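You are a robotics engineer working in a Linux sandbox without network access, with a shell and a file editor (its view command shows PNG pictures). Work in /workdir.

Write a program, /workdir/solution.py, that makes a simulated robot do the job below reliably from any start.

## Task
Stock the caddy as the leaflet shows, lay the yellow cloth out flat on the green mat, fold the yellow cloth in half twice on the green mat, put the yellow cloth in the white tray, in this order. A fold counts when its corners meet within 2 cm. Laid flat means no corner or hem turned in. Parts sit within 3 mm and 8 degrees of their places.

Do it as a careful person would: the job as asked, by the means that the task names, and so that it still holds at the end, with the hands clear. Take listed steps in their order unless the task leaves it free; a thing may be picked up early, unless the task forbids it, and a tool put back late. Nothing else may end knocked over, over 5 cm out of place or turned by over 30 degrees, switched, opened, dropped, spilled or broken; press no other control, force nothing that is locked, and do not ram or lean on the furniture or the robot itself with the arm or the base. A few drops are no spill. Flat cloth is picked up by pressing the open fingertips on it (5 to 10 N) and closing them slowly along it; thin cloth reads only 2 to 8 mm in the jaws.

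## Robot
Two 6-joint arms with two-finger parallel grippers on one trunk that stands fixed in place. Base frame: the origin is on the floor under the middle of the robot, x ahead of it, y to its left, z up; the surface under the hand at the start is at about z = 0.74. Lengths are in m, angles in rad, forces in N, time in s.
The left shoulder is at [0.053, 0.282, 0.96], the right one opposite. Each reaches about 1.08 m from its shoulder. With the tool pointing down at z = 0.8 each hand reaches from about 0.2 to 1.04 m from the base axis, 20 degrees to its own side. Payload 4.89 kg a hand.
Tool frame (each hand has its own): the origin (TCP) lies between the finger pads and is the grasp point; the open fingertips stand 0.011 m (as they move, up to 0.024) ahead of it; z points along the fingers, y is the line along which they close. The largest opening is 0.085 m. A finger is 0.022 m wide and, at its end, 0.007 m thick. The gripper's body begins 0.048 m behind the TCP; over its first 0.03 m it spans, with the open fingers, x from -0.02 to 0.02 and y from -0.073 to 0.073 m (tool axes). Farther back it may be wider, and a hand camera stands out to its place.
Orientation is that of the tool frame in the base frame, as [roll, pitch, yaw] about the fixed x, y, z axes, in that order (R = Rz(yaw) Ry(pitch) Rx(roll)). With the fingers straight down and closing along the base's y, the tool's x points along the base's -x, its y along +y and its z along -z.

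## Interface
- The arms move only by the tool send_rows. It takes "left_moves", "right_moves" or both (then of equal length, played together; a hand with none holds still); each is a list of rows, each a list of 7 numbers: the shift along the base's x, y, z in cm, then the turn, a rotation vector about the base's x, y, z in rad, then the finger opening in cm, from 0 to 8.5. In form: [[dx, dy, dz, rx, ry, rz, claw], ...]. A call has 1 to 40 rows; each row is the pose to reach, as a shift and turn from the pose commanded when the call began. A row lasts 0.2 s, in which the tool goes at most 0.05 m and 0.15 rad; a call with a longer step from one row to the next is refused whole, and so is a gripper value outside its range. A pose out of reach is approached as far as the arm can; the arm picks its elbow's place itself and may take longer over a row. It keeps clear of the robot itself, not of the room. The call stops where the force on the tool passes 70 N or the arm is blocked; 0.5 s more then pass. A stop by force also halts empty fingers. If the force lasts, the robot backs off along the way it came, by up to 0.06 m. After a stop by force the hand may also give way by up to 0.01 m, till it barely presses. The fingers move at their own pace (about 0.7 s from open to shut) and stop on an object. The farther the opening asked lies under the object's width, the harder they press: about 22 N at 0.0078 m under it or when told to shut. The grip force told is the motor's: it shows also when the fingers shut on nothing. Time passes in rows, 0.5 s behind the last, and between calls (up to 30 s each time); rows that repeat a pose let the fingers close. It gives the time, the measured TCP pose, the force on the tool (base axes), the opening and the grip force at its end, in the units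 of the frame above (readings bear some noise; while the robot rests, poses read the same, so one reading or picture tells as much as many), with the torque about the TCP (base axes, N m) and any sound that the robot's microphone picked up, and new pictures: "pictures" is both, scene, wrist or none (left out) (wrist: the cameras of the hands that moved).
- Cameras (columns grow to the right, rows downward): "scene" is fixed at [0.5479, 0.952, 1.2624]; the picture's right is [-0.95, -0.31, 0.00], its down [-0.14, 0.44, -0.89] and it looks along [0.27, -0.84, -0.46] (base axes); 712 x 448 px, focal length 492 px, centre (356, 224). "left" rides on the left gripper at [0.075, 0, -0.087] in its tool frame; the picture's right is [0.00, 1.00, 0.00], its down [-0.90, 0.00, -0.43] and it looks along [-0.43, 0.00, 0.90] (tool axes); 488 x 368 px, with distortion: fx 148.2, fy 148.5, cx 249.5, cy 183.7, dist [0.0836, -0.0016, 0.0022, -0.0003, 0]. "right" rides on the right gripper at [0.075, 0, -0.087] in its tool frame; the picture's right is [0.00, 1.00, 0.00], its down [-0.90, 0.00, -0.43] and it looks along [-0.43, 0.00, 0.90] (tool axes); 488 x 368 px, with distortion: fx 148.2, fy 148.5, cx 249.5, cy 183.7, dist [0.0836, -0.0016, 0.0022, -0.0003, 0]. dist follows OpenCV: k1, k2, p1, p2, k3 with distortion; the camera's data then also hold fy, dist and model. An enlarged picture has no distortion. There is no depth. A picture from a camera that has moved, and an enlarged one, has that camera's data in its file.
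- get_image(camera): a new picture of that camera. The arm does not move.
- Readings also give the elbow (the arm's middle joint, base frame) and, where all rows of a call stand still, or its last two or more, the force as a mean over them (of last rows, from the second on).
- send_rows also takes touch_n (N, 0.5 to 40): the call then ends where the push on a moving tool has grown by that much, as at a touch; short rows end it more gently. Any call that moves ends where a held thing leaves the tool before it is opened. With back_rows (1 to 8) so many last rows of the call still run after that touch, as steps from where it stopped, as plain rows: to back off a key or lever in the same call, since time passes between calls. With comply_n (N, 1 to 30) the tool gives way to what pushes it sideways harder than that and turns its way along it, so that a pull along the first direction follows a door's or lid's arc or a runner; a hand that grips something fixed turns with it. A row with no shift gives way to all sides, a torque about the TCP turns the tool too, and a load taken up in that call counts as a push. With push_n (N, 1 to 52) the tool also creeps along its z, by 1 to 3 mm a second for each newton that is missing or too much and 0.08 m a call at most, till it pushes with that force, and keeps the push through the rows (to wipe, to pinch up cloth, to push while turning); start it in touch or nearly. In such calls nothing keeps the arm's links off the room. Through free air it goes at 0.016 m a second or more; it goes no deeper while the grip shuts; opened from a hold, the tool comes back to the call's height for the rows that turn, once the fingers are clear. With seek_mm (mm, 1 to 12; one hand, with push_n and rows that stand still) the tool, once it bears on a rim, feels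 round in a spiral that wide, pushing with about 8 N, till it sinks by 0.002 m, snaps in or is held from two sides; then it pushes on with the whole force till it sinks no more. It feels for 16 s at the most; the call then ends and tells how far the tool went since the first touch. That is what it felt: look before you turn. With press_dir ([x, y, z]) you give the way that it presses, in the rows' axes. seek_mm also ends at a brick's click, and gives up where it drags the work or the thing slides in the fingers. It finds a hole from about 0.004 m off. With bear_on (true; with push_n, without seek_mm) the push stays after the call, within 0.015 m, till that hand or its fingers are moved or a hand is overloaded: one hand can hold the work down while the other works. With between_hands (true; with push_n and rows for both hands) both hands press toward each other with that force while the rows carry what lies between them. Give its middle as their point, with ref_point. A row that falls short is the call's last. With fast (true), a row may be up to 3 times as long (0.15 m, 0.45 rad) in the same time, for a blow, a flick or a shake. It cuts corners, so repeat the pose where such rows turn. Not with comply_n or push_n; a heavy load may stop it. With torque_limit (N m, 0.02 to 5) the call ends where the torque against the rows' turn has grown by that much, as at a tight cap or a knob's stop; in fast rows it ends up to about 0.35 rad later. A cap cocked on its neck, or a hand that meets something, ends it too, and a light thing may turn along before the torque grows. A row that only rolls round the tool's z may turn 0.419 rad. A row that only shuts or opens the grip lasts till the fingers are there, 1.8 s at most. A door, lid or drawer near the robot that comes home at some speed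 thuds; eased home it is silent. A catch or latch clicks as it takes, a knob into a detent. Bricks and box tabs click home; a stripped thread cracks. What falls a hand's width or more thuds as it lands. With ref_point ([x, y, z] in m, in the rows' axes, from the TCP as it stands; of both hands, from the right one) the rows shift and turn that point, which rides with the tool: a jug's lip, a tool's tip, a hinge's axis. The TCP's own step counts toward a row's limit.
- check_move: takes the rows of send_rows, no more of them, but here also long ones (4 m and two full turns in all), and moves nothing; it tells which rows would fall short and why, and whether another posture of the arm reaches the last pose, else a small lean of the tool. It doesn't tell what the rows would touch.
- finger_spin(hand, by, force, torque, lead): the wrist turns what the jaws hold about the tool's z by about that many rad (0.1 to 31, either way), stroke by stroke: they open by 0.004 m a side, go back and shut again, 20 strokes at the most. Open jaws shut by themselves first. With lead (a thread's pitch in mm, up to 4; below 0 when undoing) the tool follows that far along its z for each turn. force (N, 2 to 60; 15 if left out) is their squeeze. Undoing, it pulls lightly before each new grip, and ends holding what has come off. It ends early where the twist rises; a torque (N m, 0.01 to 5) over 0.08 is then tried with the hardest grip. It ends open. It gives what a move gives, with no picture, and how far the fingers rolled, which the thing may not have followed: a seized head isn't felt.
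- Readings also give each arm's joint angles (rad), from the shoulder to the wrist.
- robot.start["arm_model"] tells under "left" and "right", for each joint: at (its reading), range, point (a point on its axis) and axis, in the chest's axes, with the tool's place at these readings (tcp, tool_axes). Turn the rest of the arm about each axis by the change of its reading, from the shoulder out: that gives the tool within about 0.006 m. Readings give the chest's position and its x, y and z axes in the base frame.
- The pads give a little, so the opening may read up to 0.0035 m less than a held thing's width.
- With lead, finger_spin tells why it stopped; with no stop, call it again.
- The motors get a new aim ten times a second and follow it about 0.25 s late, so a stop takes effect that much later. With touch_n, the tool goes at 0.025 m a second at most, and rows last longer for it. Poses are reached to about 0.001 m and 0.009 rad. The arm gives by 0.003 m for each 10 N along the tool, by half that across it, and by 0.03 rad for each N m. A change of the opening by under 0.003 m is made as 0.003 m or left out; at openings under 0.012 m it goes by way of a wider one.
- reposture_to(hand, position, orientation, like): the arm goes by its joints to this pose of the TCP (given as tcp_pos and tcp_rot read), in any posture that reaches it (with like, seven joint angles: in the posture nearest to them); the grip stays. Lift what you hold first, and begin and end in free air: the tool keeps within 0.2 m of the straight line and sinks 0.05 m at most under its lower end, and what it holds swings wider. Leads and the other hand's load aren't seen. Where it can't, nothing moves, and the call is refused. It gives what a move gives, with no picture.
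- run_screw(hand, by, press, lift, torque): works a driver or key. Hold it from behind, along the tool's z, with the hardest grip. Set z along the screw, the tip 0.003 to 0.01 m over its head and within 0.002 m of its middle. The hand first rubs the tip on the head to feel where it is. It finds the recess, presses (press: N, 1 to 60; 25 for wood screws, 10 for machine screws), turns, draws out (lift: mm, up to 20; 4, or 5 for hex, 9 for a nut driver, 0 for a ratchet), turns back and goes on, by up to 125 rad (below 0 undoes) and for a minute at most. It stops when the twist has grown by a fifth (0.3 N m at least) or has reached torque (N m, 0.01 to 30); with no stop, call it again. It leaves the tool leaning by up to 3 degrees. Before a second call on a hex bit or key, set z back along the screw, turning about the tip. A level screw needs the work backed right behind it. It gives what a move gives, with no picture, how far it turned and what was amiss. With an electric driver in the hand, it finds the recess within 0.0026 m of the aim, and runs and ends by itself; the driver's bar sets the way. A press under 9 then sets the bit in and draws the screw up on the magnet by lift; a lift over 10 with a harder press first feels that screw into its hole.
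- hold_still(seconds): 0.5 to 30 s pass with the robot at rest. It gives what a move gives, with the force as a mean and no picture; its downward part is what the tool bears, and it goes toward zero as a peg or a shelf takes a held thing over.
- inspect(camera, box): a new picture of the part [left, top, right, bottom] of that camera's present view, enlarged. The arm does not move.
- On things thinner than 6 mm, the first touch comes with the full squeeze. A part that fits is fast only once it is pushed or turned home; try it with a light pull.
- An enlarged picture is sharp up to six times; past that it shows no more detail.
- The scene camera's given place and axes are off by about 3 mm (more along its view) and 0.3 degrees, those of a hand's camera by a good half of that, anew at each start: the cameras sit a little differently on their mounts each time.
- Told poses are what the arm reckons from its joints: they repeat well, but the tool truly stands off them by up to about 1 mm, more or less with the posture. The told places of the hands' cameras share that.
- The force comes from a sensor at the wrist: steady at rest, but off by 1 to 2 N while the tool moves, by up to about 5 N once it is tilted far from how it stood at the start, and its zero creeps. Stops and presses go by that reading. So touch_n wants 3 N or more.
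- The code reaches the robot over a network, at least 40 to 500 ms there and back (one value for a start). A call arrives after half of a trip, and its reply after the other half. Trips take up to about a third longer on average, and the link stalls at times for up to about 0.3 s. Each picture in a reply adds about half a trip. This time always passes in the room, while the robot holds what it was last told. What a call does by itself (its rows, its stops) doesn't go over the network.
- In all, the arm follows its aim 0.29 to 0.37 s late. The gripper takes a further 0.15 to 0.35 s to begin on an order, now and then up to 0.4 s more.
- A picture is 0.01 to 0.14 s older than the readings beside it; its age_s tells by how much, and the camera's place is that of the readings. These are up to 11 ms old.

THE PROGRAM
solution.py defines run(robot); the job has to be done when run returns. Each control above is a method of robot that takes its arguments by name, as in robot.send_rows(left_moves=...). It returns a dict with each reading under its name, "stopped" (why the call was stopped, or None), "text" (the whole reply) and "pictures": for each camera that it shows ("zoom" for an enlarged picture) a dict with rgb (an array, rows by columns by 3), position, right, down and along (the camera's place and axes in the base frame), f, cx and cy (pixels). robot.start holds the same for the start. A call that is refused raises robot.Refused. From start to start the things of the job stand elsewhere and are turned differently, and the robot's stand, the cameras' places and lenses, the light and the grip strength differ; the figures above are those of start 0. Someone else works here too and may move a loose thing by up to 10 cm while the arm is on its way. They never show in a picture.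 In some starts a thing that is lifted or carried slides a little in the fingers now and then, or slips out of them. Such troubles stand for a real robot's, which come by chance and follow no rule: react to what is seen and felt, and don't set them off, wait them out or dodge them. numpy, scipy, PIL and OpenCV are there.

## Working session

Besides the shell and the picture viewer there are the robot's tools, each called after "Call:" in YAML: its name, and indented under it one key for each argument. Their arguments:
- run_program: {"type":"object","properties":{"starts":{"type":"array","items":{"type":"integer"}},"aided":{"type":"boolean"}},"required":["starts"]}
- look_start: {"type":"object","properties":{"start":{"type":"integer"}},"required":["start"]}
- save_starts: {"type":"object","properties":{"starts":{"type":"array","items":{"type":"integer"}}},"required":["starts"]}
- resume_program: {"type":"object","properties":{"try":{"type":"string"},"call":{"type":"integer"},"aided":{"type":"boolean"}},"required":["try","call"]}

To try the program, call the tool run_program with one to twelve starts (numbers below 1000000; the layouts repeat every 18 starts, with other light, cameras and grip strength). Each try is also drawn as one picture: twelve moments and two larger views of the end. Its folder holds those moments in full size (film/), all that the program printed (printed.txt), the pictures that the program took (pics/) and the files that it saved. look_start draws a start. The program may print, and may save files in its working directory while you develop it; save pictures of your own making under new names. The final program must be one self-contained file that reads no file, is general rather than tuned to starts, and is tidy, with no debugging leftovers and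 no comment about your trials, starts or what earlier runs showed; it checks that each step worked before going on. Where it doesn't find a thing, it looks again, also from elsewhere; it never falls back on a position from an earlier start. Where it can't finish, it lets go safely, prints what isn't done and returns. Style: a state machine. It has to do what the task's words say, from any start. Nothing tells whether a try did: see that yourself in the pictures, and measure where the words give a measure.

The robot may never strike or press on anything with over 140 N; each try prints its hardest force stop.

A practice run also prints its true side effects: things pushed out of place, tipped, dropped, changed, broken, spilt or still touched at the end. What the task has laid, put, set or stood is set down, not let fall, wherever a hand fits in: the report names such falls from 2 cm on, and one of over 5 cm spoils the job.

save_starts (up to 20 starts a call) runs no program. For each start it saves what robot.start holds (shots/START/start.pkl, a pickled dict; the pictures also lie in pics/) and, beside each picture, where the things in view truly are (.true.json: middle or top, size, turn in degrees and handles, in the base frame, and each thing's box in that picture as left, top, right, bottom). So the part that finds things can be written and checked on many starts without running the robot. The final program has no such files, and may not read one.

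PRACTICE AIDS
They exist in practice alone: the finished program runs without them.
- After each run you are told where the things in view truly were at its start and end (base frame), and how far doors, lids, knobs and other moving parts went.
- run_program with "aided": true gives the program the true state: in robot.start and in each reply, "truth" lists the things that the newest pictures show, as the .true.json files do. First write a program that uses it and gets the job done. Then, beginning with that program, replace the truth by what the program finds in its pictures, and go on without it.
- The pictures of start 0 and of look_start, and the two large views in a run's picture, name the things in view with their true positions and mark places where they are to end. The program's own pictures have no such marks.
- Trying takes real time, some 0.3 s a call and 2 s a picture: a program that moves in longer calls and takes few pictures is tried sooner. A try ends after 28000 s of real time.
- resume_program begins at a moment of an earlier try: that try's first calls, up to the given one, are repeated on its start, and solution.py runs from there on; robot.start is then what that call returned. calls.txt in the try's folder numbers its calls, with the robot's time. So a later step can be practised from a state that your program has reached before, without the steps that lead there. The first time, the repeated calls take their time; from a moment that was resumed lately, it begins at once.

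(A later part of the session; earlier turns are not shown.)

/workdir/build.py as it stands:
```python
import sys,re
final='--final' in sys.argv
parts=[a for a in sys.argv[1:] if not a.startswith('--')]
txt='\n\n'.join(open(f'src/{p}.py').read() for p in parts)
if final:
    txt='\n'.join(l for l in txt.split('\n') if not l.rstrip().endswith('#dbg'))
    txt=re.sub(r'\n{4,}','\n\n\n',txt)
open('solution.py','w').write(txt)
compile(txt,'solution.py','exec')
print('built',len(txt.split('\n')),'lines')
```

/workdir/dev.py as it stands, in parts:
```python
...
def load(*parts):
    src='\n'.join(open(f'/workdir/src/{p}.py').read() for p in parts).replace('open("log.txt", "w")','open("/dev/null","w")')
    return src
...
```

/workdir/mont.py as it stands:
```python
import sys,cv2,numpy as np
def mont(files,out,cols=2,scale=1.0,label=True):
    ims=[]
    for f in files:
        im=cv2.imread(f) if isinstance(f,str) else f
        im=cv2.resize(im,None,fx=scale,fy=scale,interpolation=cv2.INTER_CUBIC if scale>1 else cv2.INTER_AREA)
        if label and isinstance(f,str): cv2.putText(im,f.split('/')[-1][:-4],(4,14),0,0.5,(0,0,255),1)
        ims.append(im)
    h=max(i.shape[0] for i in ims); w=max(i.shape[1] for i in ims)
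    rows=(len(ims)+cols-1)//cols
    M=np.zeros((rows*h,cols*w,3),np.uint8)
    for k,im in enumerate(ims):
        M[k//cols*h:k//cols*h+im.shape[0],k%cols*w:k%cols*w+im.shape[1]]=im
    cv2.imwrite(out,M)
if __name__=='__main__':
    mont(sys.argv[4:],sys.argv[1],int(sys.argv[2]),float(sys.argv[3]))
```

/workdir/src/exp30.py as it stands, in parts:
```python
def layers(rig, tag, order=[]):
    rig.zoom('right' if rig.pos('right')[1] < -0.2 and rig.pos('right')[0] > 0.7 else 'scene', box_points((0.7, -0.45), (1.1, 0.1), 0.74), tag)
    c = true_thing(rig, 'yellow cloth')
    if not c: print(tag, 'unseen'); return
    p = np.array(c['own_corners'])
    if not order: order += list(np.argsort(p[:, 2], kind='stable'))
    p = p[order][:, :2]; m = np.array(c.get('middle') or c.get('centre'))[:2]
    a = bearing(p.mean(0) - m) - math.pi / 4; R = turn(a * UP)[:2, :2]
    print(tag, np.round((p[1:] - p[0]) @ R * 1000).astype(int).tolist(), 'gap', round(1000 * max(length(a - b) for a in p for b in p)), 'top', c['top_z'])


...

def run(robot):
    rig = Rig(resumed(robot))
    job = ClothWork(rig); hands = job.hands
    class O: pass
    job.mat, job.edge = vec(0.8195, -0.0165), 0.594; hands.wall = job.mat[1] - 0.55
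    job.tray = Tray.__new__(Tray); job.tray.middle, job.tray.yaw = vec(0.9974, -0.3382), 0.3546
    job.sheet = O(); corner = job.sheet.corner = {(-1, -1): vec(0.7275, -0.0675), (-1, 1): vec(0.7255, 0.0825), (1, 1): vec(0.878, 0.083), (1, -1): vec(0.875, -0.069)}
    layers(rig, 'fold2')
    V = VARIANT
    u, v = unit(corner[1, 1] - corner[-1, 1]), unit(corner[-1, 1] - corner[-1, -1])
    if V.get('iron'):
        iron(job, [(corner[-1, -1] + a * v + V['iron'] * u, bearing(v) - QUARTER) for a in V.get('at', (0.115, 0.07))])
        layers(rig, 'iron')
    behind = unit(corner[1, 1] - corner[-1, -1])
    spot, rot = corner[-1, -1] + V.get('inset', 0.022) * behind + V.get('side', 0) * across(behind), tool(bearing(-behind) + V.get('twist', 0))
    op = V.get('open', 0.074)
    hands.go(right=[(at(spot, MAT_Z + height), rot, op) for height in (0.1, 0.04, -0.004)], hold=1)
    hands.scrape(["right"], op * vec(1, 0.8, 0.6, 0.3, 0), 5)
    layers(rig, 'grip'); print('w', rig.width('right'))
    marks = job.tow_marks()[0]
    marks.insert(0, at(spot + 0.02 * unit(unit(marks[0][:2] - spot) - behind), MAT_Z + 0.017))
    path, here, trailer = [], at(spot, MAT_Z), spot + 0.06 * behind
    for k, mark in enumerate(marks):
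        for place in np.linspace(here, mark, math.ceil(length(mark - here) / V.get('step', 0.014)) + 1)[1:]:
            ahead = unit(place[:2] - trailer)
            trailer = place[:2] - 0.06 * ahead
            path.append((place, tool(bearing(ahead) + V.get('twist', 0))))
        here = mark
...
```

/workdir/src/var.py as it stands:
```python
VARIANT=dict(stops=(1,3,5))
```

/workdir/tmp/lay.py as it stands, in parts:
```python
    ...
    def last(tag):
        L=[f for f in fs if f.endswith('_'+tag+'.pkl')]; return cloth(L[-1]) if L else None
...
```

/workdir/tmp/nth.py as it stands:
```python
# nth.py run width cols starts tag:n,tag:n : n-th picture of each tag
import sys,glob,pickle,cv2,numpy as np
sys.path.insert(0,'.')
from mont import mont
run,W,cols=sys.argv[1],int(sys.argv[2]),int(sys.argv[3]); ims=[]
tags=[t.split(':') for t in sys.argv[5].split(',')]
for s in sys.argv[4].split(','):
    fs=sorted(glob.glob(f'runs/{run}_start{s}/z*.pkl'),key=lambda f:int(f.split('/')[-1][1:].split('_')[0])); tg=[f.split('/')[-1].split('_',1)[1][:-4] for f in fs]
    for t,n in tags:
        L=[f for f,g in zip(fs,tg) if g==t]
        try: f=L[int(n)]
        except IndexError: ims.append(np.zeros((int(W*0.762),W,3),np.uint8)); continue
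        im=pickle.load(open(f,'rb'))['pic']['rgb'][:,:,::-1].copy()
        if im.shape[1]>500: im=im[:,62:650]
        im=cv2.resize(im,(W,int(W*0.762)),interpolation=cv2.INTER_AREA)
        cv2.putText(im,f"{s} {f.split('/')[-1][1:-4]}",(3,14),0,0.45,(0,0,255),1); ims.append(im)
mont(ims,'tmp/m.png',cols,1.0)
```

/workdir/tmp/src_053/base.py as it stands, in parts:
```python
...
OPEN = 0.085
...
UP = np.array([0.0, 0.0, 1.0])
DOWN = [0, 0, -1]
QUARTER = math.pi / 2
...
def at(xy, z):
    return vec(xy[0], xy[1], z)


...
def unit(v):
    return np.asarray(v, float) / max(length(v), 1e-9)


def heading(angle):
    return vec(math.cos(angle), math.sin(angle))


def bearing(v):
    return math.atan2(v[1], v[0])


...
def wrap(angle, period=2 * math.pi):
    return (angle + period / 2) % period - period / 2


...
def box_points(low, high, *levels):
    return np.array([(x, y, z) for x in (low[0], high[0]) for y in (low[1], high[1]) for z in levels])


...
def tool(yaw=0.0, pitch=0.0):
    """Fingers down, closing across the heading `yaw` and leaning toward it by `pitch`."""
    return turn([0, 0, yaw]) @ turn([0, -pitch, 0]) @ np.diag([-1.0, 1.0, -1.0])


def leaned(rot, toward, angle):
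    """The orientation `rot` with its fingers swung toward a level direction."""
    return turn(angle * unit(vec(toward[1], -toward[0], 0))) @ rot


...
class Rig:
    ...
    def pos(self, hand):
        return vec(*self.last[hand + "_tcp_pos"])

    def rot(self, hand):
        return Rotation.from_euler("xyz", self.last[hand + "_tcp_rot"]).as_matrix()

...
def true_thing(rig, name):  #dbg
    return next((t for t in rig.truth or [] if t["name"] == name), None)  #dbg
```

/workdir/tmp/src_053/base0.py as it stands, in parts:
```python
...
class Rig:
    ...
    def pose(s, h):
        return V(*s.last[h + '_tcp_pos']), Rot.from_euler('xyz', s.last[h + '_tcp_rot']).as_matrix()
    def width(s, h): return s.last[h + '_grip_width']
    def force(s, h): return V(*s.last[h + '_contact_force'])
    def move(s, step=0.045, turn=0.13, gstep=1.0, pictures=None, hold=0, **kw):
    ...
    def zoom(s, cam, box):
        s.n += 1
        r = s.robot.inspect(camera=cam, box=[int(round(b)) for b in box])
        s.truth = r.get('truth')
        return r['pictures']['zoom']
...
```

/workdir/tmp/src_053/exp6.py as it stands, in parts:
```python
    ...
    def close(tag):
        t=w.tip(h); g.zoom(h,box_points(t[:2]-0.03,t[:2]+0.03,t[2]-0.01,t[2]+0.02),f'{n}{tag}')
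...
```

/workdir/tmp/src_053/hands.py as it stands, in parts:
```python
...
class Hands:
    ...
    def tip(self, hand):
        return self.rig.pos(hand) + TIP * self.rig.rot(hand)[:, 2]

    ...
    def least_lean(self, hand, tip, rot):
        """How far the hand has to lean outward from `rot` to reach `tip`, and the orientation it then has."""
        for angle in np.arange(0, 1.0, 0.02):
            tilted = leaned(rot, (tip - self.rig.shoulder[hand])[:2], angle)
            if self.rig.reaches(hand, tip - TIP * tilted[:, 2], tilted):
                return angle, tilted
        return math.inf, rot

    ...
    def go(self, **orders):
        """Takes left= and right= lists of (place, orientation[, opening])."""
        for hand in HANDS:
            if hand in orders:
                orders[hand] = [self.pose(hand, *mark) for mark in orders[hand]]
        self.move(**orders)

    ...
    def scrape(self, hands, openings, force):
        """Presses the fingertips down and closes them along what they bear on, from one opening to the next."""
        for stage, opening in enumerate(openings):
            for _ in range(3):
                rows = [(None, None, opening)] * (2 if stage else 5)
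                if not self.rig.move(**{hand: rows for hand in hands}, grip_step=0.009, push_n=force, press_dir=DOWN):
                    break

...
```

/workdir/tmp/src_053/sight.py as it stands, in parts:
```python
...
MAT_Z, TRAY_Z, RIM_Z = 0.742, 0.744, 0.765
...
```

Call:
resume_program:
  try: "052_start72"
  call: 198
  aided: true

```text
start 72: the program ran to its end; ended at 427 s after 20 calls; force stops 0; side effects: none; picture: runs/054_start72/film.png
truly, at the start (base frame, m): air blower middle [0.714, 0.305, 0.802], turned -87.0 degrees; acetone dropper middle [0.736, 0.206, 0.785], turned 82.0 degrees; alcohol dropper middle [0.827, 0.185, 0.785], turned 103.0 degrees; swab tube middle [0.786, 0.275, 0.787], turned 131.0 degrees; inspection loupe middle [0.674, 0.237, 0.763], turned -80.0 degrees; lens tissue pack middle [0.709, 0.521, 0.771], turned 114.0 degrees; finger cot tub middle [0.777, 0.381, 0.765], turned -3.0 degrees; lens brush middle [0.696, 0.436, 0.786], turned -100.0 degrees; yellow cloth middle [0.731, -0.386, 0.759], its own corners [[0.697, -0.3, 0.741], [0.743, -0.351, 0.741], [0.735, -0.356, 0.778], [0.627, -0.472, 0.741]], 29% lying open; green mat top [0.82, -0.02, 0.742], turned -90.0 degrees; white tray top [0.999, -0.338, 0.744], turned -70.0 degrees; white tray middle [0.999, -0.338, 0.752], turned -70.0 degrees
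truly, at the end (base frame, m): air blower middle [0.714, 0.305, 0.802], turned -87.0 degrees; acetone dropper middle [0.739, 0.701, 0.785], turned 125.0 degrees; alcohol dropper middle [0.83, 0.701, 0.785], turned 133.0 degrees; swab tube middle [0.649, 0.701, 0.787], turned -157.0 degrees; inspection loupe middle [0.651, 0.801, 0.763], turned -137.0 degrees; lens tissue pack middle [0.709, 0.521, 0.771], turned 114.0 degrees; finger cot tub middle [0.777, 0.381, 0.765], turned -3.0 degrees; lens brush middle [0.696, 0.436, 0.786], turned -100.0 degrees; yellow cloth middle [0.998, -0.339, 0.75], its own corners [[0.919, -0.277, 0.745], [0.919, -0.276, 0.747], [0.919, -0.274, 0.748], [0.92, -0.284, 0.752]], 25% lying open; green mat top [0.82, -0.02, 0.742], turned -90.0 degrees; white tray top [0.999, -0.338, 0.744], turned -70.0 degrees; white tray middle [0.999, -0.338, 0.752], turned -70.0 degrees; cleaning caddy middle [0.89, 0.34, 0.754], turned -90.0 degrees
truly, parts that move: brown mailer right inner wall turns from 90 (shut) to 0 (open) degrees: -0 at the start, -0 to -0 on the way, -0 at the end; brown mailer right wall top turns from 90 (shut) to 0 (open) degrees: -0 at the start, -0 to -0 on the way, -0 at the end; brown mailer right front ear turns from 90 (shut) to 0 (open) degrees: -0 at the start, -0 to -0 on the way, -0 at the end; brown mailer right outer wall turns from 90 (shut) to 0 (open) degrees: -0 at the start, -0 to -0 on the way, -0 at the end; brown mailer right back ear turns from 90 (shut) to 0 (open) degrees: 0 at the start, 0 to 0 on the way, 0 at the end
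fold2 [[-2, 2], [6, 5], [0, 4]] gap 9 top 0.757
grip [[-1, 2], [5, 3], [-6, 1]] gap 11 top 0.776
w 0.0052
tow1 [[-2, 0], [5, 1], [-8, 0]] gap 13 top 0.791
tow3 [[-2, 0], [4, 1], [-9, 0]] gap 13 top 0.822
tow5 [[-1, 0], [3, -1], [-6, 0]] gap 9 top 0.813
tray [[1, 0], [3, 0], [-7, 0]] gap 10 top 0.774
```

```bash
cd /workdir; echo "VARIANT=dict(iron=0.008)" > src/var.py; python3 build.py base colour sight hands cloth res var exp30
```

```text
built 1242 lines
```

Call:
resume_program:
  try: "052_start72"
  call: 198
  aided: true

```text
start 72: the program ran to its end; ended at 439 s after 22 calls; force stops 0; side effects: none; picture: runs/055_start72/film.png
truly, at the start (base frame, m): air blower middle [0.714, 0.305, 0.802], turned -87.0 degrees; acetone dropper middle [0.736, 0.206, 0.785], turned 82.0 degrees; alcohol dropper middle [0.827, 0.185, 0.785], turned 103.0 degrees; swab tube middle [0.786, 0.275, 0.787], turned 131.0 degrees; inspection loupe middle [0.674, 0.237, 0.763], turned -80.0 degrees; lens tissue pack middle [0.709, 0.521, 0.771], turned 114.0 degrees; finger cot tub middle [0.777, 0.381, 0.765], turned -3.0 degrees; lens brush middle [0.696, 0.436, 0.786], turned -100.0 degrees; yellow cloth middle [0.731, -0.386, 0.759], its own corners [[0.697, -0.3, 0.741], [0.743, -0.351, 0.741], [0.735, -0.356, 0.778], [0.627, -0.472, 0.741]], 29% lying open; green mat top [0.82, -0.02, 0.742], turned -90.0 degrees; white tray top [0.999, -0.338, 0.744], turned -70.0 degrees; white tray middle [0.999, -0.338, 0.752], turned -70.0 degrees
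truly, at the end (base frame, m): air blower middle [0.714, 0.305, 0.802], turned -87.0 degrees; acetone dropper middle [0.739, 0.701, 0.785], turned 125.0 degrees; alcohol dropper middle [0.83, 0.701, 0.785], turned 133.0 degrees; swab tube middle [0.649, 0.701, 0.787], turned -157.0 degrees; inspection loupe middle [0.651, 0.801, 0.763], turned -137.0 degrees; lens tissue pack middle [0.709, 0.521, 0.771], turned 114.0 degrees; finger cot tub middle [0.777, 0.381, 0.765], turned -3.0 degrees; lens brush middle [0.696, 0.436, 0.786], turned -100.0 degrees; yellow cloth middle [0.997, -0.335, 0.753], its own corners [[0.92, -0.267, 0.745], [0.926, -0.265, 0.746], [0.926, -0.264, 0.748], [0.927, -0.277, 0.752]], 24% lying open; green mat top [0.82, -0.02, 0.742], turned -90.0 degrees; white tray top [0.999, -0.338, 0.744], turned -70.0 degrees; white tray middle [0.999, -0.338, 0.752], turned -70.0 degrees; cleaning caddy middle [0.89, 0.34, 0.754], turned -90.0 degrees
fold2 [[-2, 2], [6, 5], [0, 4]] gap 9 top 0.757
iron [[-2, 2], [6, 5], [0, 4]] gap 9 top 0.755
grip [[-2, 1], [1, 3], [-11, 0]] gap 12 top 0.777
w 0.0072
tray [[2, -6], [3, -6], [-10, -7]] gap 13 top 0.778
```

```bash
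cd /workdir; python3 tmp/nth.py 053 400 4 102,106,111,109,104,100 towgrip:0,tow:0 2>&1 | tail -3
```

```text
(no output)
```

View /workdir/tmp/m.png

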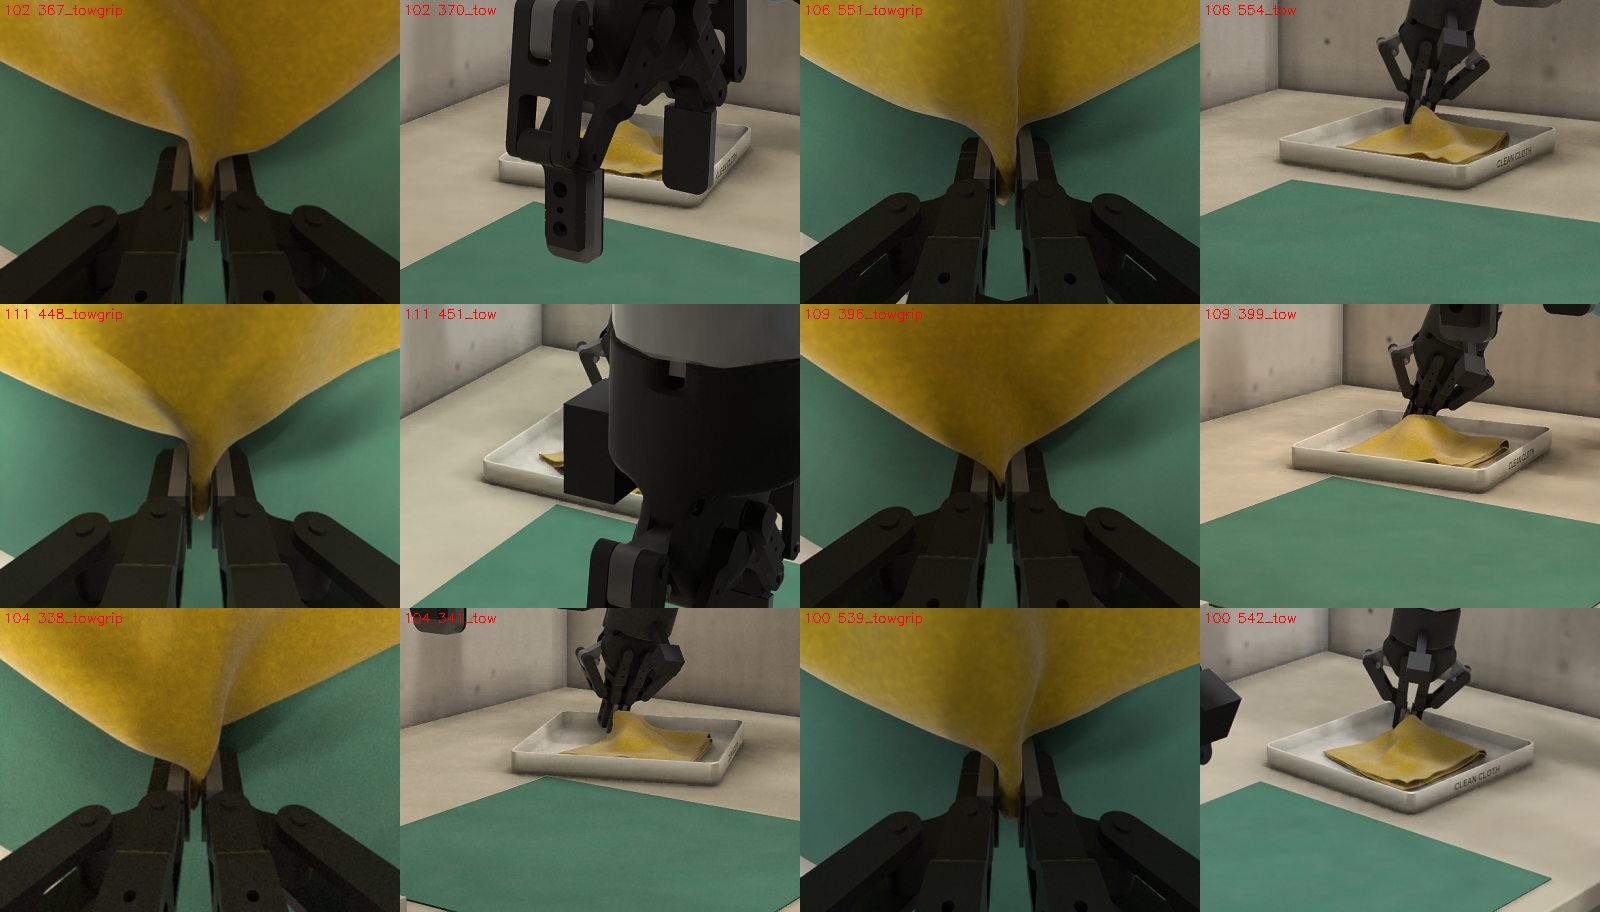

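```bash
cd /workdir; python3 - <<'E'
s=open('src/exp30.py').read()
s=s.replace("    layers(rig, 'fold2')\n","")
s=s.replace("if not order: order += list(np.argsort(p[:, 2], kind='stable'))","order = [0, 1, 2, 3]")
s=s.replace("    behind = unit(corner[1, 1] - corner[-1, -1])\n    spot, rot = corner[-1, -1] + V.get('inset', 0.022) * behind","    behind = unit(corner[1, 1] - corner[-1, -1])\n    spot, rot = corner[-1, -1] + V.get('inset', 0.022) * heading(bearing(behind) + V.get('twist', 0))")
s=s.replace("print('w', rig.width('right'))\n","print('w', rig.width('right'), V); hands.close('right', 'towgrip')\n    if not V.get('tow'): return\n")
open('src/exp30.py','w').write(s)
E
cat > v.sh <<'E'
echo "VARIANT=dict($1)" > src/var.py; python3 build.py base colour sight hands cloth res var exp30 >/dev/null; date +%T
E
sh v.sh "twist=-0.3"
```

```text
04:08:44
```

Call:
resume_program:
  try: "052_start72"
  call: 198
  aided: true

```text
start 72: the program ran to its end; ended at 403 s after 9 calls; force stops 0; side effects: optics cloth is still touched; picture: runs/056_start72/film.png
truly, at the start (base frame, m): air blower middle [0.714, 0.305, 0.802], turned -87.0 degrees; acetone dropper middle [0.736, 0.206, 0.785], turned 82.0 degrees; alcohol dropper middle [0.827, 0.185, 0.785], turned 103.0 degrees; swab tube middle [0.786, 0.275, 0.787], turned 131.0 degrees; inspection loupe middle [0.674, 0.237, 0.763], turned -80.0 degrees; lens tissue pack middle [0.709, 0.521, 0.771], turned 114.0 degrees; finger cot tub middle [0.777, 0.381, 0.765], turned -3.0 degrees; lens brush middle [0.696, 0.436, 0.786], turned -100.0 degrees; yellow cloth middle [0.731, -0.386, 0.759], its own corners [[0.697, -0.3, 0.741], [0.743, -0.351, 0.741], [0.735, -0.356,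 0.778], [0.627, -0.472, 0.741]], 29% lying open; green mat top [0.82, -0.02, 0.742], turned -90.0 degrees; white tray top [0.999, -0.338, 0.744], turned -70.0 degrees; white tray middle [0.999, -0.338, 0.752], turned -70.0 degrees
truly, at the end (base frame, m): air blower middle [0.714, 0.305, 0.802], turned -87.0 degrees; acetone dropper middle [0.739, 0.701, 0.785], turned 125.0 degrees; alcohol dropper middle [0.83, 0.701, 0.785], turned 133.0 degrees; swab tube middle [0.649, 0.701, 0.787], turned -157.0 degrees; inspection loupe middle [0.651, 0.801, 0.763], turned -137.0 degrees; lens tissue pack middle [0.709, 0.521, 0.771], turned 114.0 degrees; finger cot tub middle [0.777, 0.381, 0.765], turned -3.0 degrees; lens brush middle [0.696, 0.436, 0.786], turned -100.0 degrees; yellow cloth middle [0.798, -0.004, 0.748], its own corners [[0.862, 0.075, 0.743], [0.86, 0.078, 0.744], [0.865, 0.068, 0.746], [0.856, 0.063, 0.75]], 23% lying open; green mat top [0.82, -0.02, 0.742], turned -90.0 degrees; white tray top [0.999, -0.338, 0.744], turned -70.0 degrees; white tray middle [0.999, -0.338, 0.752], turned -70.0 degrees; cleaning caddy middle [0.89, 0.34, 0.754], turned -90.0 degrees
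grip [[-2, 3], [2, -7], [-7, -11]] gap 16 top 0.77
w 0.0064 {'twist': -0.3}
```

```bash
cd /workdir; sh v.sh "inset=0.015, open=0.06"
```

```text
04:11:01
```

Call:
resume_program:
  try: "052_start72"
  call: 198
  aided: true

```text
start 72: the program ran to its end; ended at 400 s after 9 calls; force stops 0; side effects: optics cloth is still touched; picture: runs/057_start72/film.png
truly, at the start (base frame, m): air blower middle [0.714, 0.305, 0.802], turned -87.0 degrees; acetone dropper middle [0.736, 0.206, 0.785], turned 82.0 degrees; alcohol dropper middle [0.827, 0.185, 0.785], turned 103.0 degrees; swab tube middle [0.786, 0.275, 0.787], turned 131.0 degrees; inspection loupe middle [0.674, 0.237, 0.763], turned -80.0 degrees; lens tissue pack middle [0.709, 0.521, 0.771], turned 114.0 degrees; finger cot tub middle [0.777, 0.381, 0.765], turned -3.0 degrees; lens brush middle [0.696, 0.436, 0.786], turned -100.0 degrees; yellow cloth middle [0.731, -0.386, 0.759], its own corners [[0.697, -0.3, 0.741], [0.743, -0.351, 0.741], [0.735, -0.356, 0.778], [0.627, -0.472, 0.741]], 29% lying open; green mat top [0.82, -0.02, 0.742], turned -90.0 degrees; white tray top [0.999, -0.338, 0.744], turned -70.0 degrees; white tray middle [0.999, -0.338, 0.752], turned -70.0 degrees
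truly, at the end (base frame, m): air blower middle [0.714, 0.305, 0.802], turned -87.0 degrees; acetone dropper middle [0.739, 0.701, 0.785], turned 125.0 degrees; alcohol dropper middle [0.83, 0.701, 0.785], turned 133.0 degrees; swab tube middle [0.649, 0.701, 0.787], turned -157.0 degrees; inspection loupe middle [0.651, 0.801, 0.763], turned -137.0 degrees; lens tissue pack middle [0.709, 0.521, 0.771], turned 114.0 degrees; finger cot tub middle [0.777, 0.381, 0.765], turned -3.0 degrees; lens brush middle [0.696, 0.436, 0.786], turned -100.0 degrees; yellow cloth middle [0.796, 0.005, 0.748], its own corners [[0.868, 0.072, 0.743], [0.867, 0.073, 0.744], [0.872, 0.075, 0.745], [0.864, 0.074, 0.75]], 23% lying open; green mat top [0.82, -0.02, 0.742], turned -90.0 degrees; white tray top [0.999, -0.338, 0.744], turned -70.0 degrees; white tray middle [0.999, -0.338, 0.752], turned -70.0 degrees; cleaning caddy middle [0.89, 0.34, 0.754], turned -90.0 degrees
grip [[-1, 1], [4, 3], [-4, 2]] gap 8 top 0.772
w 0.0029 {'inset': 0.015, 'open': 0.06}
```

```bash
cd /workdir; python3 - <<'E'
s=open('src/exp30.py').read()
s=s.replace("""    behind = unit(corner[1, 1] - corner[-1, -1])
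""","""    if V.get('pre'):
        smooth(job, 'right', corner[1, 1] - 0.035 * u - 0.025 * v, V['pre'] * u, tool(0))
        layers(rig, 'pre')
    behind = unit(corner[1, 1] - corner[-1, -1])
""")
s=s.replace("""    if not V.get('tow'): return
""","""    if V.get('post'):
        smooth(job, 'left', corner[1, 1] - 0.04 * u - 0.03 * v, V['post'] * u, leaned(tool(-QUARTER), (0, -1), 0.4))
        layers(rig, 'post')
    if not V.get('tow'): return
""")
s=s.replace("""def run(robot):""","""def smooth(job, hand, spot, shift, rot):
    hands, rig = job.hands, job.rig
    hands.go(**{hand: [(at(spot, MAT_Z + height), rot, 0.0) for height in (0.09, 0.04, 0.014)]}, hold=1)
    rig.move(**{hand: [hands.pose(hand, at(spot, MAT_Z - 0.002), rot)]}, touch_n=4)
    print('touch', hands.tip(hand).round(4), rig.force(hand))
    rig.move(**{hand: [(rig.pos(hand) + at(shift, 0), None, None)]}, step=0.005, hold=1, push_n=3, press_dir=DOWN)
    hands.go(**{hand: [(hands.tip(hand) + 0.06 * UP, rig.rot(hand))]})


def run(robot):""")
open('src/exp30.py','w').write(s)
E
sh v.sh "pre=0.01, tow=1"
```

```text
04:13:38
```

Call:
resume_program:
  try: "052_start72"
  call: 198
  aided: true

```text
start 72: the program ran to its end; ended at 428 s after 20 calls; force stops 0; side effects: none; picture: runs/058_start72/film.png
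truly, at the start (base frame, m): air blower middle [0.714, 0.305, 0.802], turned -87.0 degrees; acetone dropper middle [0.736, 0.206, 0.785], turned 82.0 degrees; alcohol dropper middle [0.827, 0.185, 0.785], turned 103.0 degrees; swab tube middle [0.786, 0.275, 0.787], turned 131.0 degrees; inspection loupe middle [0.674, 0.237, 0.763], turned -80.0 degrees; lens tissue pack middle [0.709, 0.521, 0.771], turned 114.0 degrees; finger cot tub middle [0.777, 0.381, 0.765], turned -3.0 degrees; lens brush middle [0.696, 0.436, 0.786], turned -100.0 degrees; yellow cloth middle [0.731, -0.386, 0.759], its own corners [[0.697, -0.3, 0.741], [0.743, -0.351, 0.741], [0.735, -0.356, 0.778], [0.627, -0.472, 0.741]], 29% lying open; green mat top [0.82, -0.02, 0.742], turned -90.0 degrees; white tray top [0.999, -0.338, 0.744], turned -70.0 degrees; white tray middle [0.999, -0.338, 0.752], turned -70.0 degrees
truly, at the end (base frame, m): air blower middle [0.714, 0.305, 0.802], turned -87.0 degrees; acetone dropper middle [0.739, 0.701, 0.785], turned 125.0 degrees; alcohol dropper middle [0.83, 0.701, 0.785], turned 133.0 degrees; swab tube middle [0.649, 0.701, 0.787], turned -157.0 degrees; inspection loupe middle [0.651, 0.801, 0.763], turned -137.0 degrees; lens tissue pack middle [0.709, 0.521, 0.771], turned 114.0 degrees; finger cot tub middle [0.777, 0.381, 0.765], turned -3.0 degrees; lens brush middle [0.696, 0.436, 0.786], turned -100.0 degrees; yellow cloth middle [0.998, -0.336, 0.75], its own corners [[0.922, -0.269, 0.745], [0.923, -0.27, 0.747], [0.925, -0.264, 0.747], [0.926, -0.277, 0.752]], 25% lying open; green mat top [0.82, -0.02, 0.742], turned -90.0 degrees; white tray top [0.999, -0.338, 0.744], turned -70.0 degrees; white tray middle [0.999,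 -0.338, 0.752], turned -70.0 degrees; cleaning caddy middle [0.89, 0.34, 0.754], turned -90.0 degrees
touch [0.8435 0.0579 0.7472] [-1.2 -0.3  0.1]
pre [[-2, 3], [10, 4], [7, 3]] gap 12 top 0.759
grip [[-1, 2], [9, 2], [-1, -1]] gap 10 top 0.774
w 0.0036 {'pre': 0.01, 'tow': 1}
tray [[-1, -1], [5, -3], [-8, -4]] gap 13 top 0.774
```

```bash
cd /workdir; ext(){ sed -n '/def fold_once/,/def recover/p' $1; }; diff <(ext runs/052_start72/solution.py) <(ext runs/053_start100/solution.py) | cut -c1-170; ext2(){ sed -n '/^class Hands/,/^class ClothWork/p' $1; }; diff <(ext2 runs/052_start72/solution.py) <(ext2 runs/053_start100/solution.py) | cut -c1-170; for s in runs/052_start*; do echo $s $(grep -hE "^RES (fold1|fold2|grip|tow|let|pat|tray)" $s/log.txt | sed -E 's/RES (\w+) \[[0-9]+, ([0-9]+), [0-9]+, [0-9]+, [0-9]+, ([0-9]+)\].*/\1:\2,\3/' ) $(grep -h TOWGRIP $s/log.txt); done
```

```text
18c18
<             return vec(self.edge + SIDE / 2 - 0.024, self.mat[1] - y), height, lean
---
>             return vec(self.edge + SIDE / 2 - 0.023, self.mat[1] - y), height, lean
30c30
<         sheet = self.measure(self.edge + 0.12, (0.137, 0.158), (0.28, 0.312), "fold1")
---
>         sheet = self.measure(self.edge + 0.12, (0.137, 0.155), (0.28, 0.312), "fold1")
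41a42,43
>         if self.rig.width("left") > 0.006:
>             raise Failure("the corners are curled up in the jaws")
44c46,47
<         goal = np.mean(far, 0) + (-0.0085 - overhang.mean(), 0.005)     # the top layers will creep back when towed
---
>         flap = max(overhang.mean(), SIDE + self.edge - np.mean(far, 0)[0] - 0.006)      # it looks shorter if it droops
>         goal = np.mean(far, 0) + (-0.0085 - flap, 0.005)        # the top layers will creep back when towed
77,79c80,84
<         sheet = self.measure(self.edge + 0.2, (0.137, 0.165), (0.137, 0.157), "fold2")
<         log('SHORT', sheet.shortfall(1, 1))  #dbg
<         if length(sum(sheet.shortfall(1, 1))) > 0.019:
---
>         """The top layers must neither end short of the corner that lies under them nor pass far beyond it."""
>         lowest = self.sheet.corner[1, 1]
>         sheet = self.measure(self.edge + 0.2, (0.137, 0.165), (0.137, 0.16), "fold2")
>         log('SHORT', sheet.shortfall(1, 1), sheet.corner[1, 1] - lowest)  #dbg
>         if max(sheet.shortfall(1, 1), length(sheet.corner[1, 1] - lowest)) > MEETING:
119,123c124,129
<         middle = self.find_tray().middle
<         place = at(middle - (0.09, 0), 0.95)
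<         outline = self.hands.outline("right", place, 0.35, middle - 0.16, middle + 0.16, "tray", RIM_Z)
<         truth(self.rig, 'tray'); log('INTRAY', self.tray.outside(outline.points).max(), outline.area, cv2.minAreaRect(np.float32(outline.points))[1])  #dbg
<         if self.tray.outside(outline.points).max() > 0.004:
---
>         """The cloth has to lie inside the rim. Its corners are seen from the open side, where the layers show."""
>         hands, tray = self.hands, self.find_tray()
>         low, high = tray.middle - 0.16, tray.middle + 0.16
>         outline = hands.outline("right", at(tray.middle - (0.09, 0), 0.95), 0.35, low, high, "tray", RIM_Z)
>         truth(self.rig, 'tray'); log('INTRAY', tray.outside(outline.points).max())  #dbg
>         if tray.outside(outline.points).max() > 0.004:
125,141c131,134
<         return self.even_corners
< 
<     def even_corners(self):
<         """Towing draws the top layer back from the open corner, so a fingertip slides it home again."""
<         hands, tray = self.hands, self.tray
<         place = at(tray.middle + (0.11, 0) + 0.2 * heading(tray.yaw + 2.25), 0.93)
<         for drags_left in (2, 1, 0):
<             outline = hands.outline("right", place, 0.35, tray.middle - 0.14, tray.middle + 0.14, "even", MAT_Z + 0.006)
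<             sheet = Sheet(outline, tray.yaw)
<             lengthwise, crosswise = sheet.shortfall(-1, 1)
<             truth(self.rig, 'even'); log('EVEN', sheet, length(lengthwise), length(crosswise))  #dbg
<             if length(crosswise) < 0.009 or not drags_left:
<                 break
<             tip = sheet.corner[-1, 1] - lengthwise - crosswise
<             hands.drag("right", tip + 0.035 * unit(sheet.middle - tip), crosswise - 0.003 * unit(crosswise),
<                        tool(tray.yaw))
<         if length(lengthwise + crosswise) > 0.021 or outline.stray_edge():
---
>         aside = at(tray.middle + (0.11, 0) + 0.2 * heading(tray.yaw + 2.25), 0.93)
>         sheet = Sheet(hands.outline("right", aside, 0.35, low + 0.02, high - 0.02, "even", TRAY_Z + 0.004), tray.yaw)
>         truth(self.rig, 'even'); log('EVEN', sheet, sheet.shortfall(-1, 1))  #dbg
>         if sheet.shortfall(-1, 1) > MEETING or outline.stray_edge():
98,101c98,101
<     def drag(self, hand, spot, shift, rot):
<         """Presses the shut fingertips on the cloth and draws its top layer along."""
<         self.go(**{hand: [(at(spot, MAT_Z + height), rot, 0.0) for height in (0.09, 0.04, 0.017)]}, hold=1)
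<         self.rig.move(**{hand: [(None, None, None)] * 7}, push_n=4, press_dir=DOWN)
---
>     def drag(self, hand, spot, shift):
>         """Presses the fingertips on the cloth and draws it along."""
>         self.go(**{hand: [(at(spot, MAT_Z + height), tool(0, 0.5), 0.016) for height in (0.09, 0.04, 0.014)]}, hold=1)
>         self.scrape([hand], [0.016], 5)
103,104c103,104
<         self.rig.move(**{hand: [(self.rig.pos(hand) + at(shift, 0), None, None)]}, step=0.006, hold=1,
<                       push_n=4, press_dir=DOWN)
---
>         goal = self.rig.pos(hand) + at(shift, 0)
>         self.rig.move(**{hand: [(goal, None, None)]}, step=0.006, hold=1, push_n=5, press_dir=DOWN)
runs/052_start61 fold1:5,300 fold2:6,14 grip:6,17 tow:3,14 let:3,13 pat:2,12 tray:2,12 TOWGRIP 0.004 0.34
runs/052_start63 fold1:36,310 fold2:13,38
runs/052_start65 fold1:28,297 fold2:5,8 grip:6,11 tow:8,13 let:8,13 pat:7,13 tray:8,13 TOWGRIP 0.004 0.12
runs/052_start66 fold1:11,293 fold2:12,16 grip:8,13 tow:6,13 let:6,14 pat:6,13 tray:6,14 TOWGRIP 0.0065 0.3
runs/052_start67 fold1:6,293 fold2:3,28
runs/052_start68 fold1:9,297 fold2:4,8 grip:5,8 tow:4,9 let:4,9 pat:4,10 tray:4,10 TOWGRIP 0.0064 0.3
runs/052_start71 fold1:8,297 fold2:4,14 grip:7,12 tow:7,16 let:8,14 pat:8,14 tray:8,14 TOWGRIP 0.0079 0.12
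runs/052_start72 fold1:5,297 fold2:7,9 grip:4,11 tow:4,14 let:5,16 pat:4,16 tray:4,16 TOWGRIP 0.0044 0.36
runs/052_start73 fold1:5,295 fold2:4,6 grip:5,9 tow:5,14 let:6,14 pat:5,14 tray:5,14 TOWGRIP 0.0065 0.44
runs/052_start74 fold1:12,283
runs/052_start77 fold1:8,297 fold2:4,7 grip:4,8 tow:3,13 let:4,12 pat:3,12 tray:4,12 TOWGRIP 0.0077 0.68
runs/052_start78 fold1:6,293 fold2:8,12 grip:7,13 tow:5,16 let:5,14 pat:5,14 tray:5,14 TOWGRIP 0.0036 0.48
```

```bash
cd /workdir; sh v.sh "inset=0.016, open=0.062, tow=1"
```

```text
04:18:27
```

Call:
resume_program:
  try: "052_start72"
  call: 198
  aided: true

```text
start 72: the program ran to its end; ended at 424 s after 15 calls; force stops 0; side effects: none; picture: runs/059_start72/film.png
truly, at the start (base frame, m): air blower middle [0.714, 0.305, 0.802], turned -87.0 degrees; acetone dropper middle [0.736, 0.206, 0.785], turned 82.0 degrees; alcohol dropper middle [0.827, 0.185, 0.785], turned 103.0 degrees; swab tube middle [0.786, 0.275, 0.787], turned 131.0 degrees; inspection loupe middle [0.674, 0.237, 0.763], turned -80.0 degrees; lens tissue pack middle [0.709, 0.521, 0.771], turned 114.0 degrees; finger cot tub middle [0.777, 0.381, 0.765], turned -3.0 degrees; lens brush middle [0.696, 0.436, 0.786], turned -100.0 degrees; yellow cloth middle [0.731, -0.386, 0.759], its own corners [[0.697, -0.3, 0.741], [0.743, -0.351, 0.741], [0.735, -0.356, 0.778], [0.627, -0.472, 0.741]], 29% lying open; green mat top [0.82, -0.02, 0.742], turned -90.0 degrees; white tray top [0.999, -0.338, 0.744], turned -70.0 degrees; white tray middle [0.999, -0.338, 0.752], turned -70.0 degrees
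truly, at the end (base frame, m): air blower middle [0.714, 0.305, 0.802], turned -87.0 degrees; acetone dropper middle [0.739, 0.701, 0.785], turned 125.0 degrees; alcohol dropper middle [0.83, 0.701, 0.785], turned 133.0 degrees; swab tube middle [0.649, 0.701, 0.787], turned -157.0 degrees; inspection loupe middle [0.651, 0.801, 0.763], turned -137.0 degrees; lens tissue pack middle [0.709, 0.521, 0.771], turned 114.0 degrees; finger cot tub middle [0.777, 0.381, 0.765], turned -3.0 degrees; lens brush middle [0.696, 0.436, 0.786], turned -100.0 degrees; yellow cloth middle [0.993, -0.334, 0.749], its own corners [[0.918, -0.266, 0.745], [0.918, -0.266, 0.747], [0.923, -0.262, 0.748], [0.922, -0.274, 0.752]], 26% lying open; green mat top [0.82, -0.02, 0.742], turned -90.0 degrees; white tray top [0.999, -0.339, 0.744], turned -71.0 degrees; white tray middle [0.999, -0.339, 0.752], turned -71.0 degrees; cleaning caddy middle [0.89, 0.34, 0.754], turned -90.0 degrees
grip [[-1, 2], [5, 3], [-4, 2]] gap 9 top 0.772
w 0.004 {'inset': 0.016, 'open': 0.062, 'tow': 1}
tray [[0, 0], [4, -5], [-8, -4]] gap 12 top 0.774
```

```bash
cd /workdir; python3 - <<'E'
import glob,pickle,cv2,sys
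sys.path.insert(0,'.')
from mont import mont
ims=[]
for f in sorted(glob.glob('runs/05[4-9]_start72/z*.pkl')):
    if f.endswith(('towgrip.pkl','tray.pkl')):
        im=pickle.load(open(f,'rb'))['pic']['rgb'][:,:,::-1].copy(); im=cv2.resize(im,(400,302)); cv2.putText(im,f[5:8]+f[16:],(3,14),0,0.45,(0,0,255),1); ims.append(im)
mont(ims,'tmp/m.png',4,1.0)
E
```

```text
(no output)
```

View /workdir/tmp/m.png

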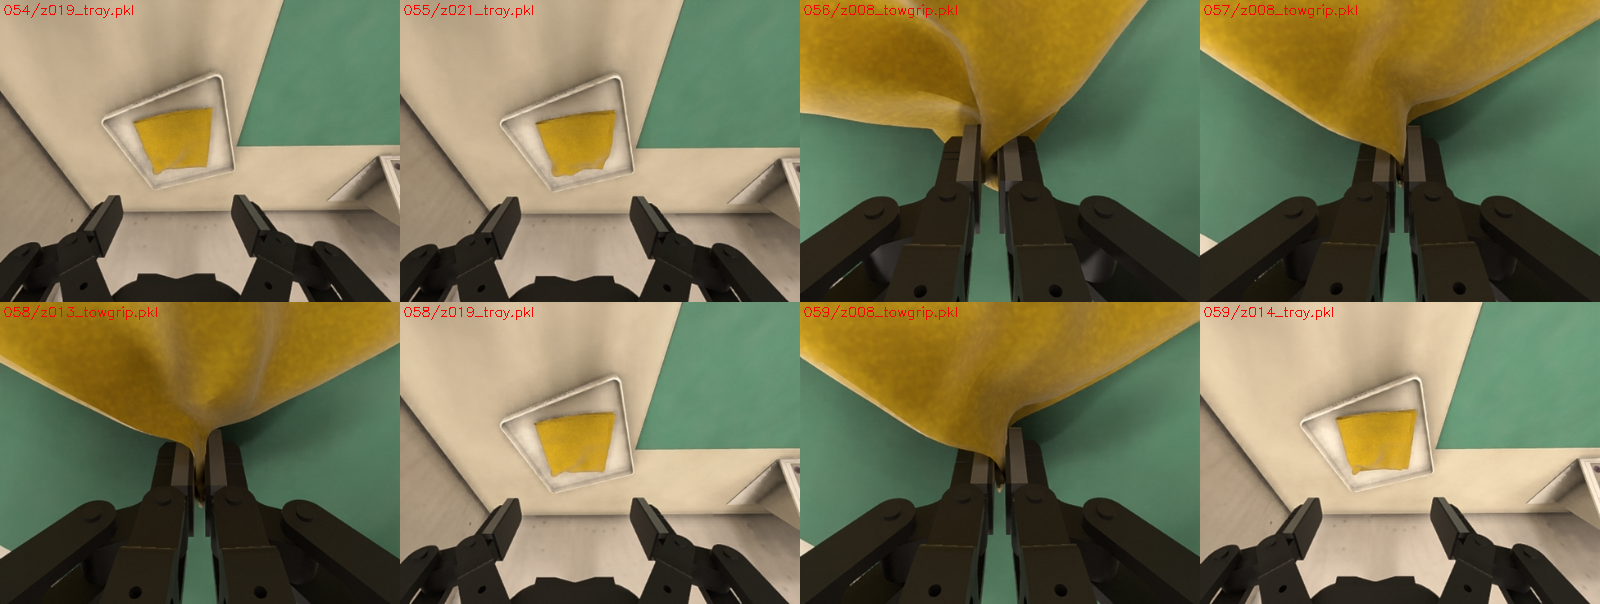

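```bash
cd /workdir; cat >> src/exp30.py <<'E'
    for tilt in V.get('even', ()):
        c = true_thing(rig, 'yellow cloth'); p = np.array(c['own_corners']); m = np.array(c.get('middle') or c.get('centre'))[:2]
        a = bearing(p.mean(0)[:2] - m) - math.pi / 4; u, v = heading(a), heading(a + QUARTER)
        top = p[3, :2]; lead = max(p[:3, :2] @ u); g = lead - top @ u
        opening = g + 0.005
        spot = top + u * (g - 0.0055 - opening / 2) - 0.014 * v
        rot = leaned(tool(wrap(bearing(v), math.pi)), -u, tilt)
        print('even g', round(g, 4), 'lean', hands.least_lean('right', at(spot, TRAY_Z), rot)[0])
        hands.go(right=[(at(spot, TRAY_Z + h), rot, opening) for h in (0.07, 0.035, 0.015)], hold=1)
        hands.scrape(['right'], [opening], 5); hands.close('right', 'even0'); print(hands.tip('right').round(4), rig.width('right'), rig.last['right_torque'])
        hands.scrape(['right'], [opening, 0.011], 5) if 0 else rig.move(right=[(None, None, 0.008)] * 3, grip_step=0.004, push_n=5, press_dir=DOWN)
        hands.close('right', 'even1'); print(hands.tip('right').round(4), rig.width('right'))
        hands.go(right=[(hands.tip('right') + 0.05 * UP, rig.rot('right'))])
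        hands.go(right=[(at(job.tray.middle - (0.09, 0), 0.95), tool(0, 0.35), OPEN)], hold=1)
        layers(rig, 'evened'); hands.close('right', 'x') if 0 else rig.zoom('right', box_points(top - 0.06, top + 0.06, TRAY_Z), 'even2')
E
sh v.sh "inset=0.027, open=0.08, tow=1, even=(0.07,0.07)"
```

```text
04:22:37
```

Call:
resume_program:
  try: "052_start72"
  call: 198
  aided: true

```text
start 72: the program crashed; ended at 434 s after 21 calls; force stops 0; side effects: none; picture: runs/060_start72/film.png
truly, at the start (base frame, m): air blower middle [0.714, 0.305, 0.802], turned -87.0 degrees; acetone dropper middle [0.736, 0.206, 0.785], turned 82.0 degrees; alcohol dropper middle [0.827, 0.185, 0.785], turned 103.0 degrees; swab tube middle [0.786, 0.275, 0.787], turned 131.0 degrees; inspection loupe middle [0.674, 0.237, 0.763], turned -80.0 degrees; lens tissue pack middle [0.709, 0.521, 0.771], turned 114.0 degrees; finger cot tub middle [0.777, 0.381, 0.765], turned -3.0 degrees; lens brush middle [0.696, 0.436, 0.786], turned -100.0 degrees; yellow cloth middle [0.731, -0.386, 0.759], its own corners [[0.697, -0.3, 0.741], [0.743, -0.351, 0.741], [0.735, -0.356, 0.778], [0.627, -0.472, 0.741]], 29% lying open; green mat top [0.82, -0.02, 0.742], turned -90.0 degrees; white tray top [0.999, -0.338, 0.744], turned -70.0 degrees; white tray middle [0.999, -0.338, 0.752], turned -70.0 degrees
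truly, at the end (base frame, m): air blower middle [0.714, 0.305, 0.802], turned -87.0 degrees; acetone dropper middle [0.739, 0.701, 0.785], turned 125.0 degrees; alcohol dropper middle [0.83, 0.701, 0.785], turned 133.0 degrees; swab tube middle [0.649, 0.701, 0.787], turned -157.0 degrees; inspection loupe middle [0.651, 0.801, 0.763], turned -137.0 degrees; lens tissue pack middle [0.709, 0.521, 0.771], turned 114.0 degrees; finger cot tub middle [0.777, 0.381, 0.765], turned -3.0 degrees; lens brush middle [0.696, 0.436, 0.786], turned -100.0 degrees; yellow cloth middle [0.995, -0.342, 0.749], its own corners [[0.92, -0.271, 0.745], [0.92, -0.272, 0.747], [0.923, -0.27, 0.747], [0.924, -0.282, 0.752]], 25% lying open; green mat top [0.82, -0.02, 0.742], turned -90.0 degrees; white tray top [0.999, -0.338, 0.744], turned -70.0 degrees; white tray middle [0.999, -0.338, 0.752], turned -70.0 degrees; cleaning caddy middle [0.89, 0.34, 0.754], turned -90.0 degrees
grip [[-1, 2], [4, 3], [-7, 2]] gap 11 top 0.78
w 0.006 {'inset': 0.027, 'open': 0.08, 'tow': 1, 'even': (0.07, 0.07)}
tray [[-2, 0], [1, -3], [-14, -3]] gap 15 top 0.778
even g 0.015 lean 0.0
[ 0.9383 -0.2852  0.7486] 0.0196 [0.18, -0.09, 0.02]
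[ 0.9385 -0.2853  0.7486] 0.006
Traceback (most recent call last):
  File "solution.py", line 1269, in run
    hands.go(right=[(hands.tip('right') + 0.05 * UP, rig.rot('right'))])
    ~~~~~~~~^^^^^^^^^^^^^^^^^^^^^^^^^^^^^^^^^^^^^^^^^^^^^^^^^^^^^^^^^^^^
  File "solution.py", line 601, in go
    self.move(**orders)
    ~~~~~~~~~^^^^^^^^^^
  File "solution.py", line 588, in move
    raise Failure(stop)
<run_path>.Failure: stopped in row 2 (right hand): the held thing left the tool; the commanded pose is now the measured one
```

```bash
cd /workdir; cat > tmp/all.py <<'E'
import glob,pickle,cv2,sys
sys.path.insert(0,'.')
from mont import mont
ims=[]
for f in sorted(glob.glob(f'runs/{sys.argv[1]}/z*.pkl')):
    if any(t in f.split('/')[-1] for t in sys.argv[2].split(',')):
        im=pickle.load(open(f,'rb'))['pic']['rgb'][:,:,::-1].copy(); im=cv2.resize(im,(440,332)); cv2.putText(im,f[5:8]+f[16:],(3,14),0,0.45,(0,0,255),1); ims.append(im)
mont(ims,'tmp/m.png',int(sys.argv[3]),1.0)
E
python3 tmp/all.py 060_start72 even0,even1,even2 3
```

```text
(no output)
```

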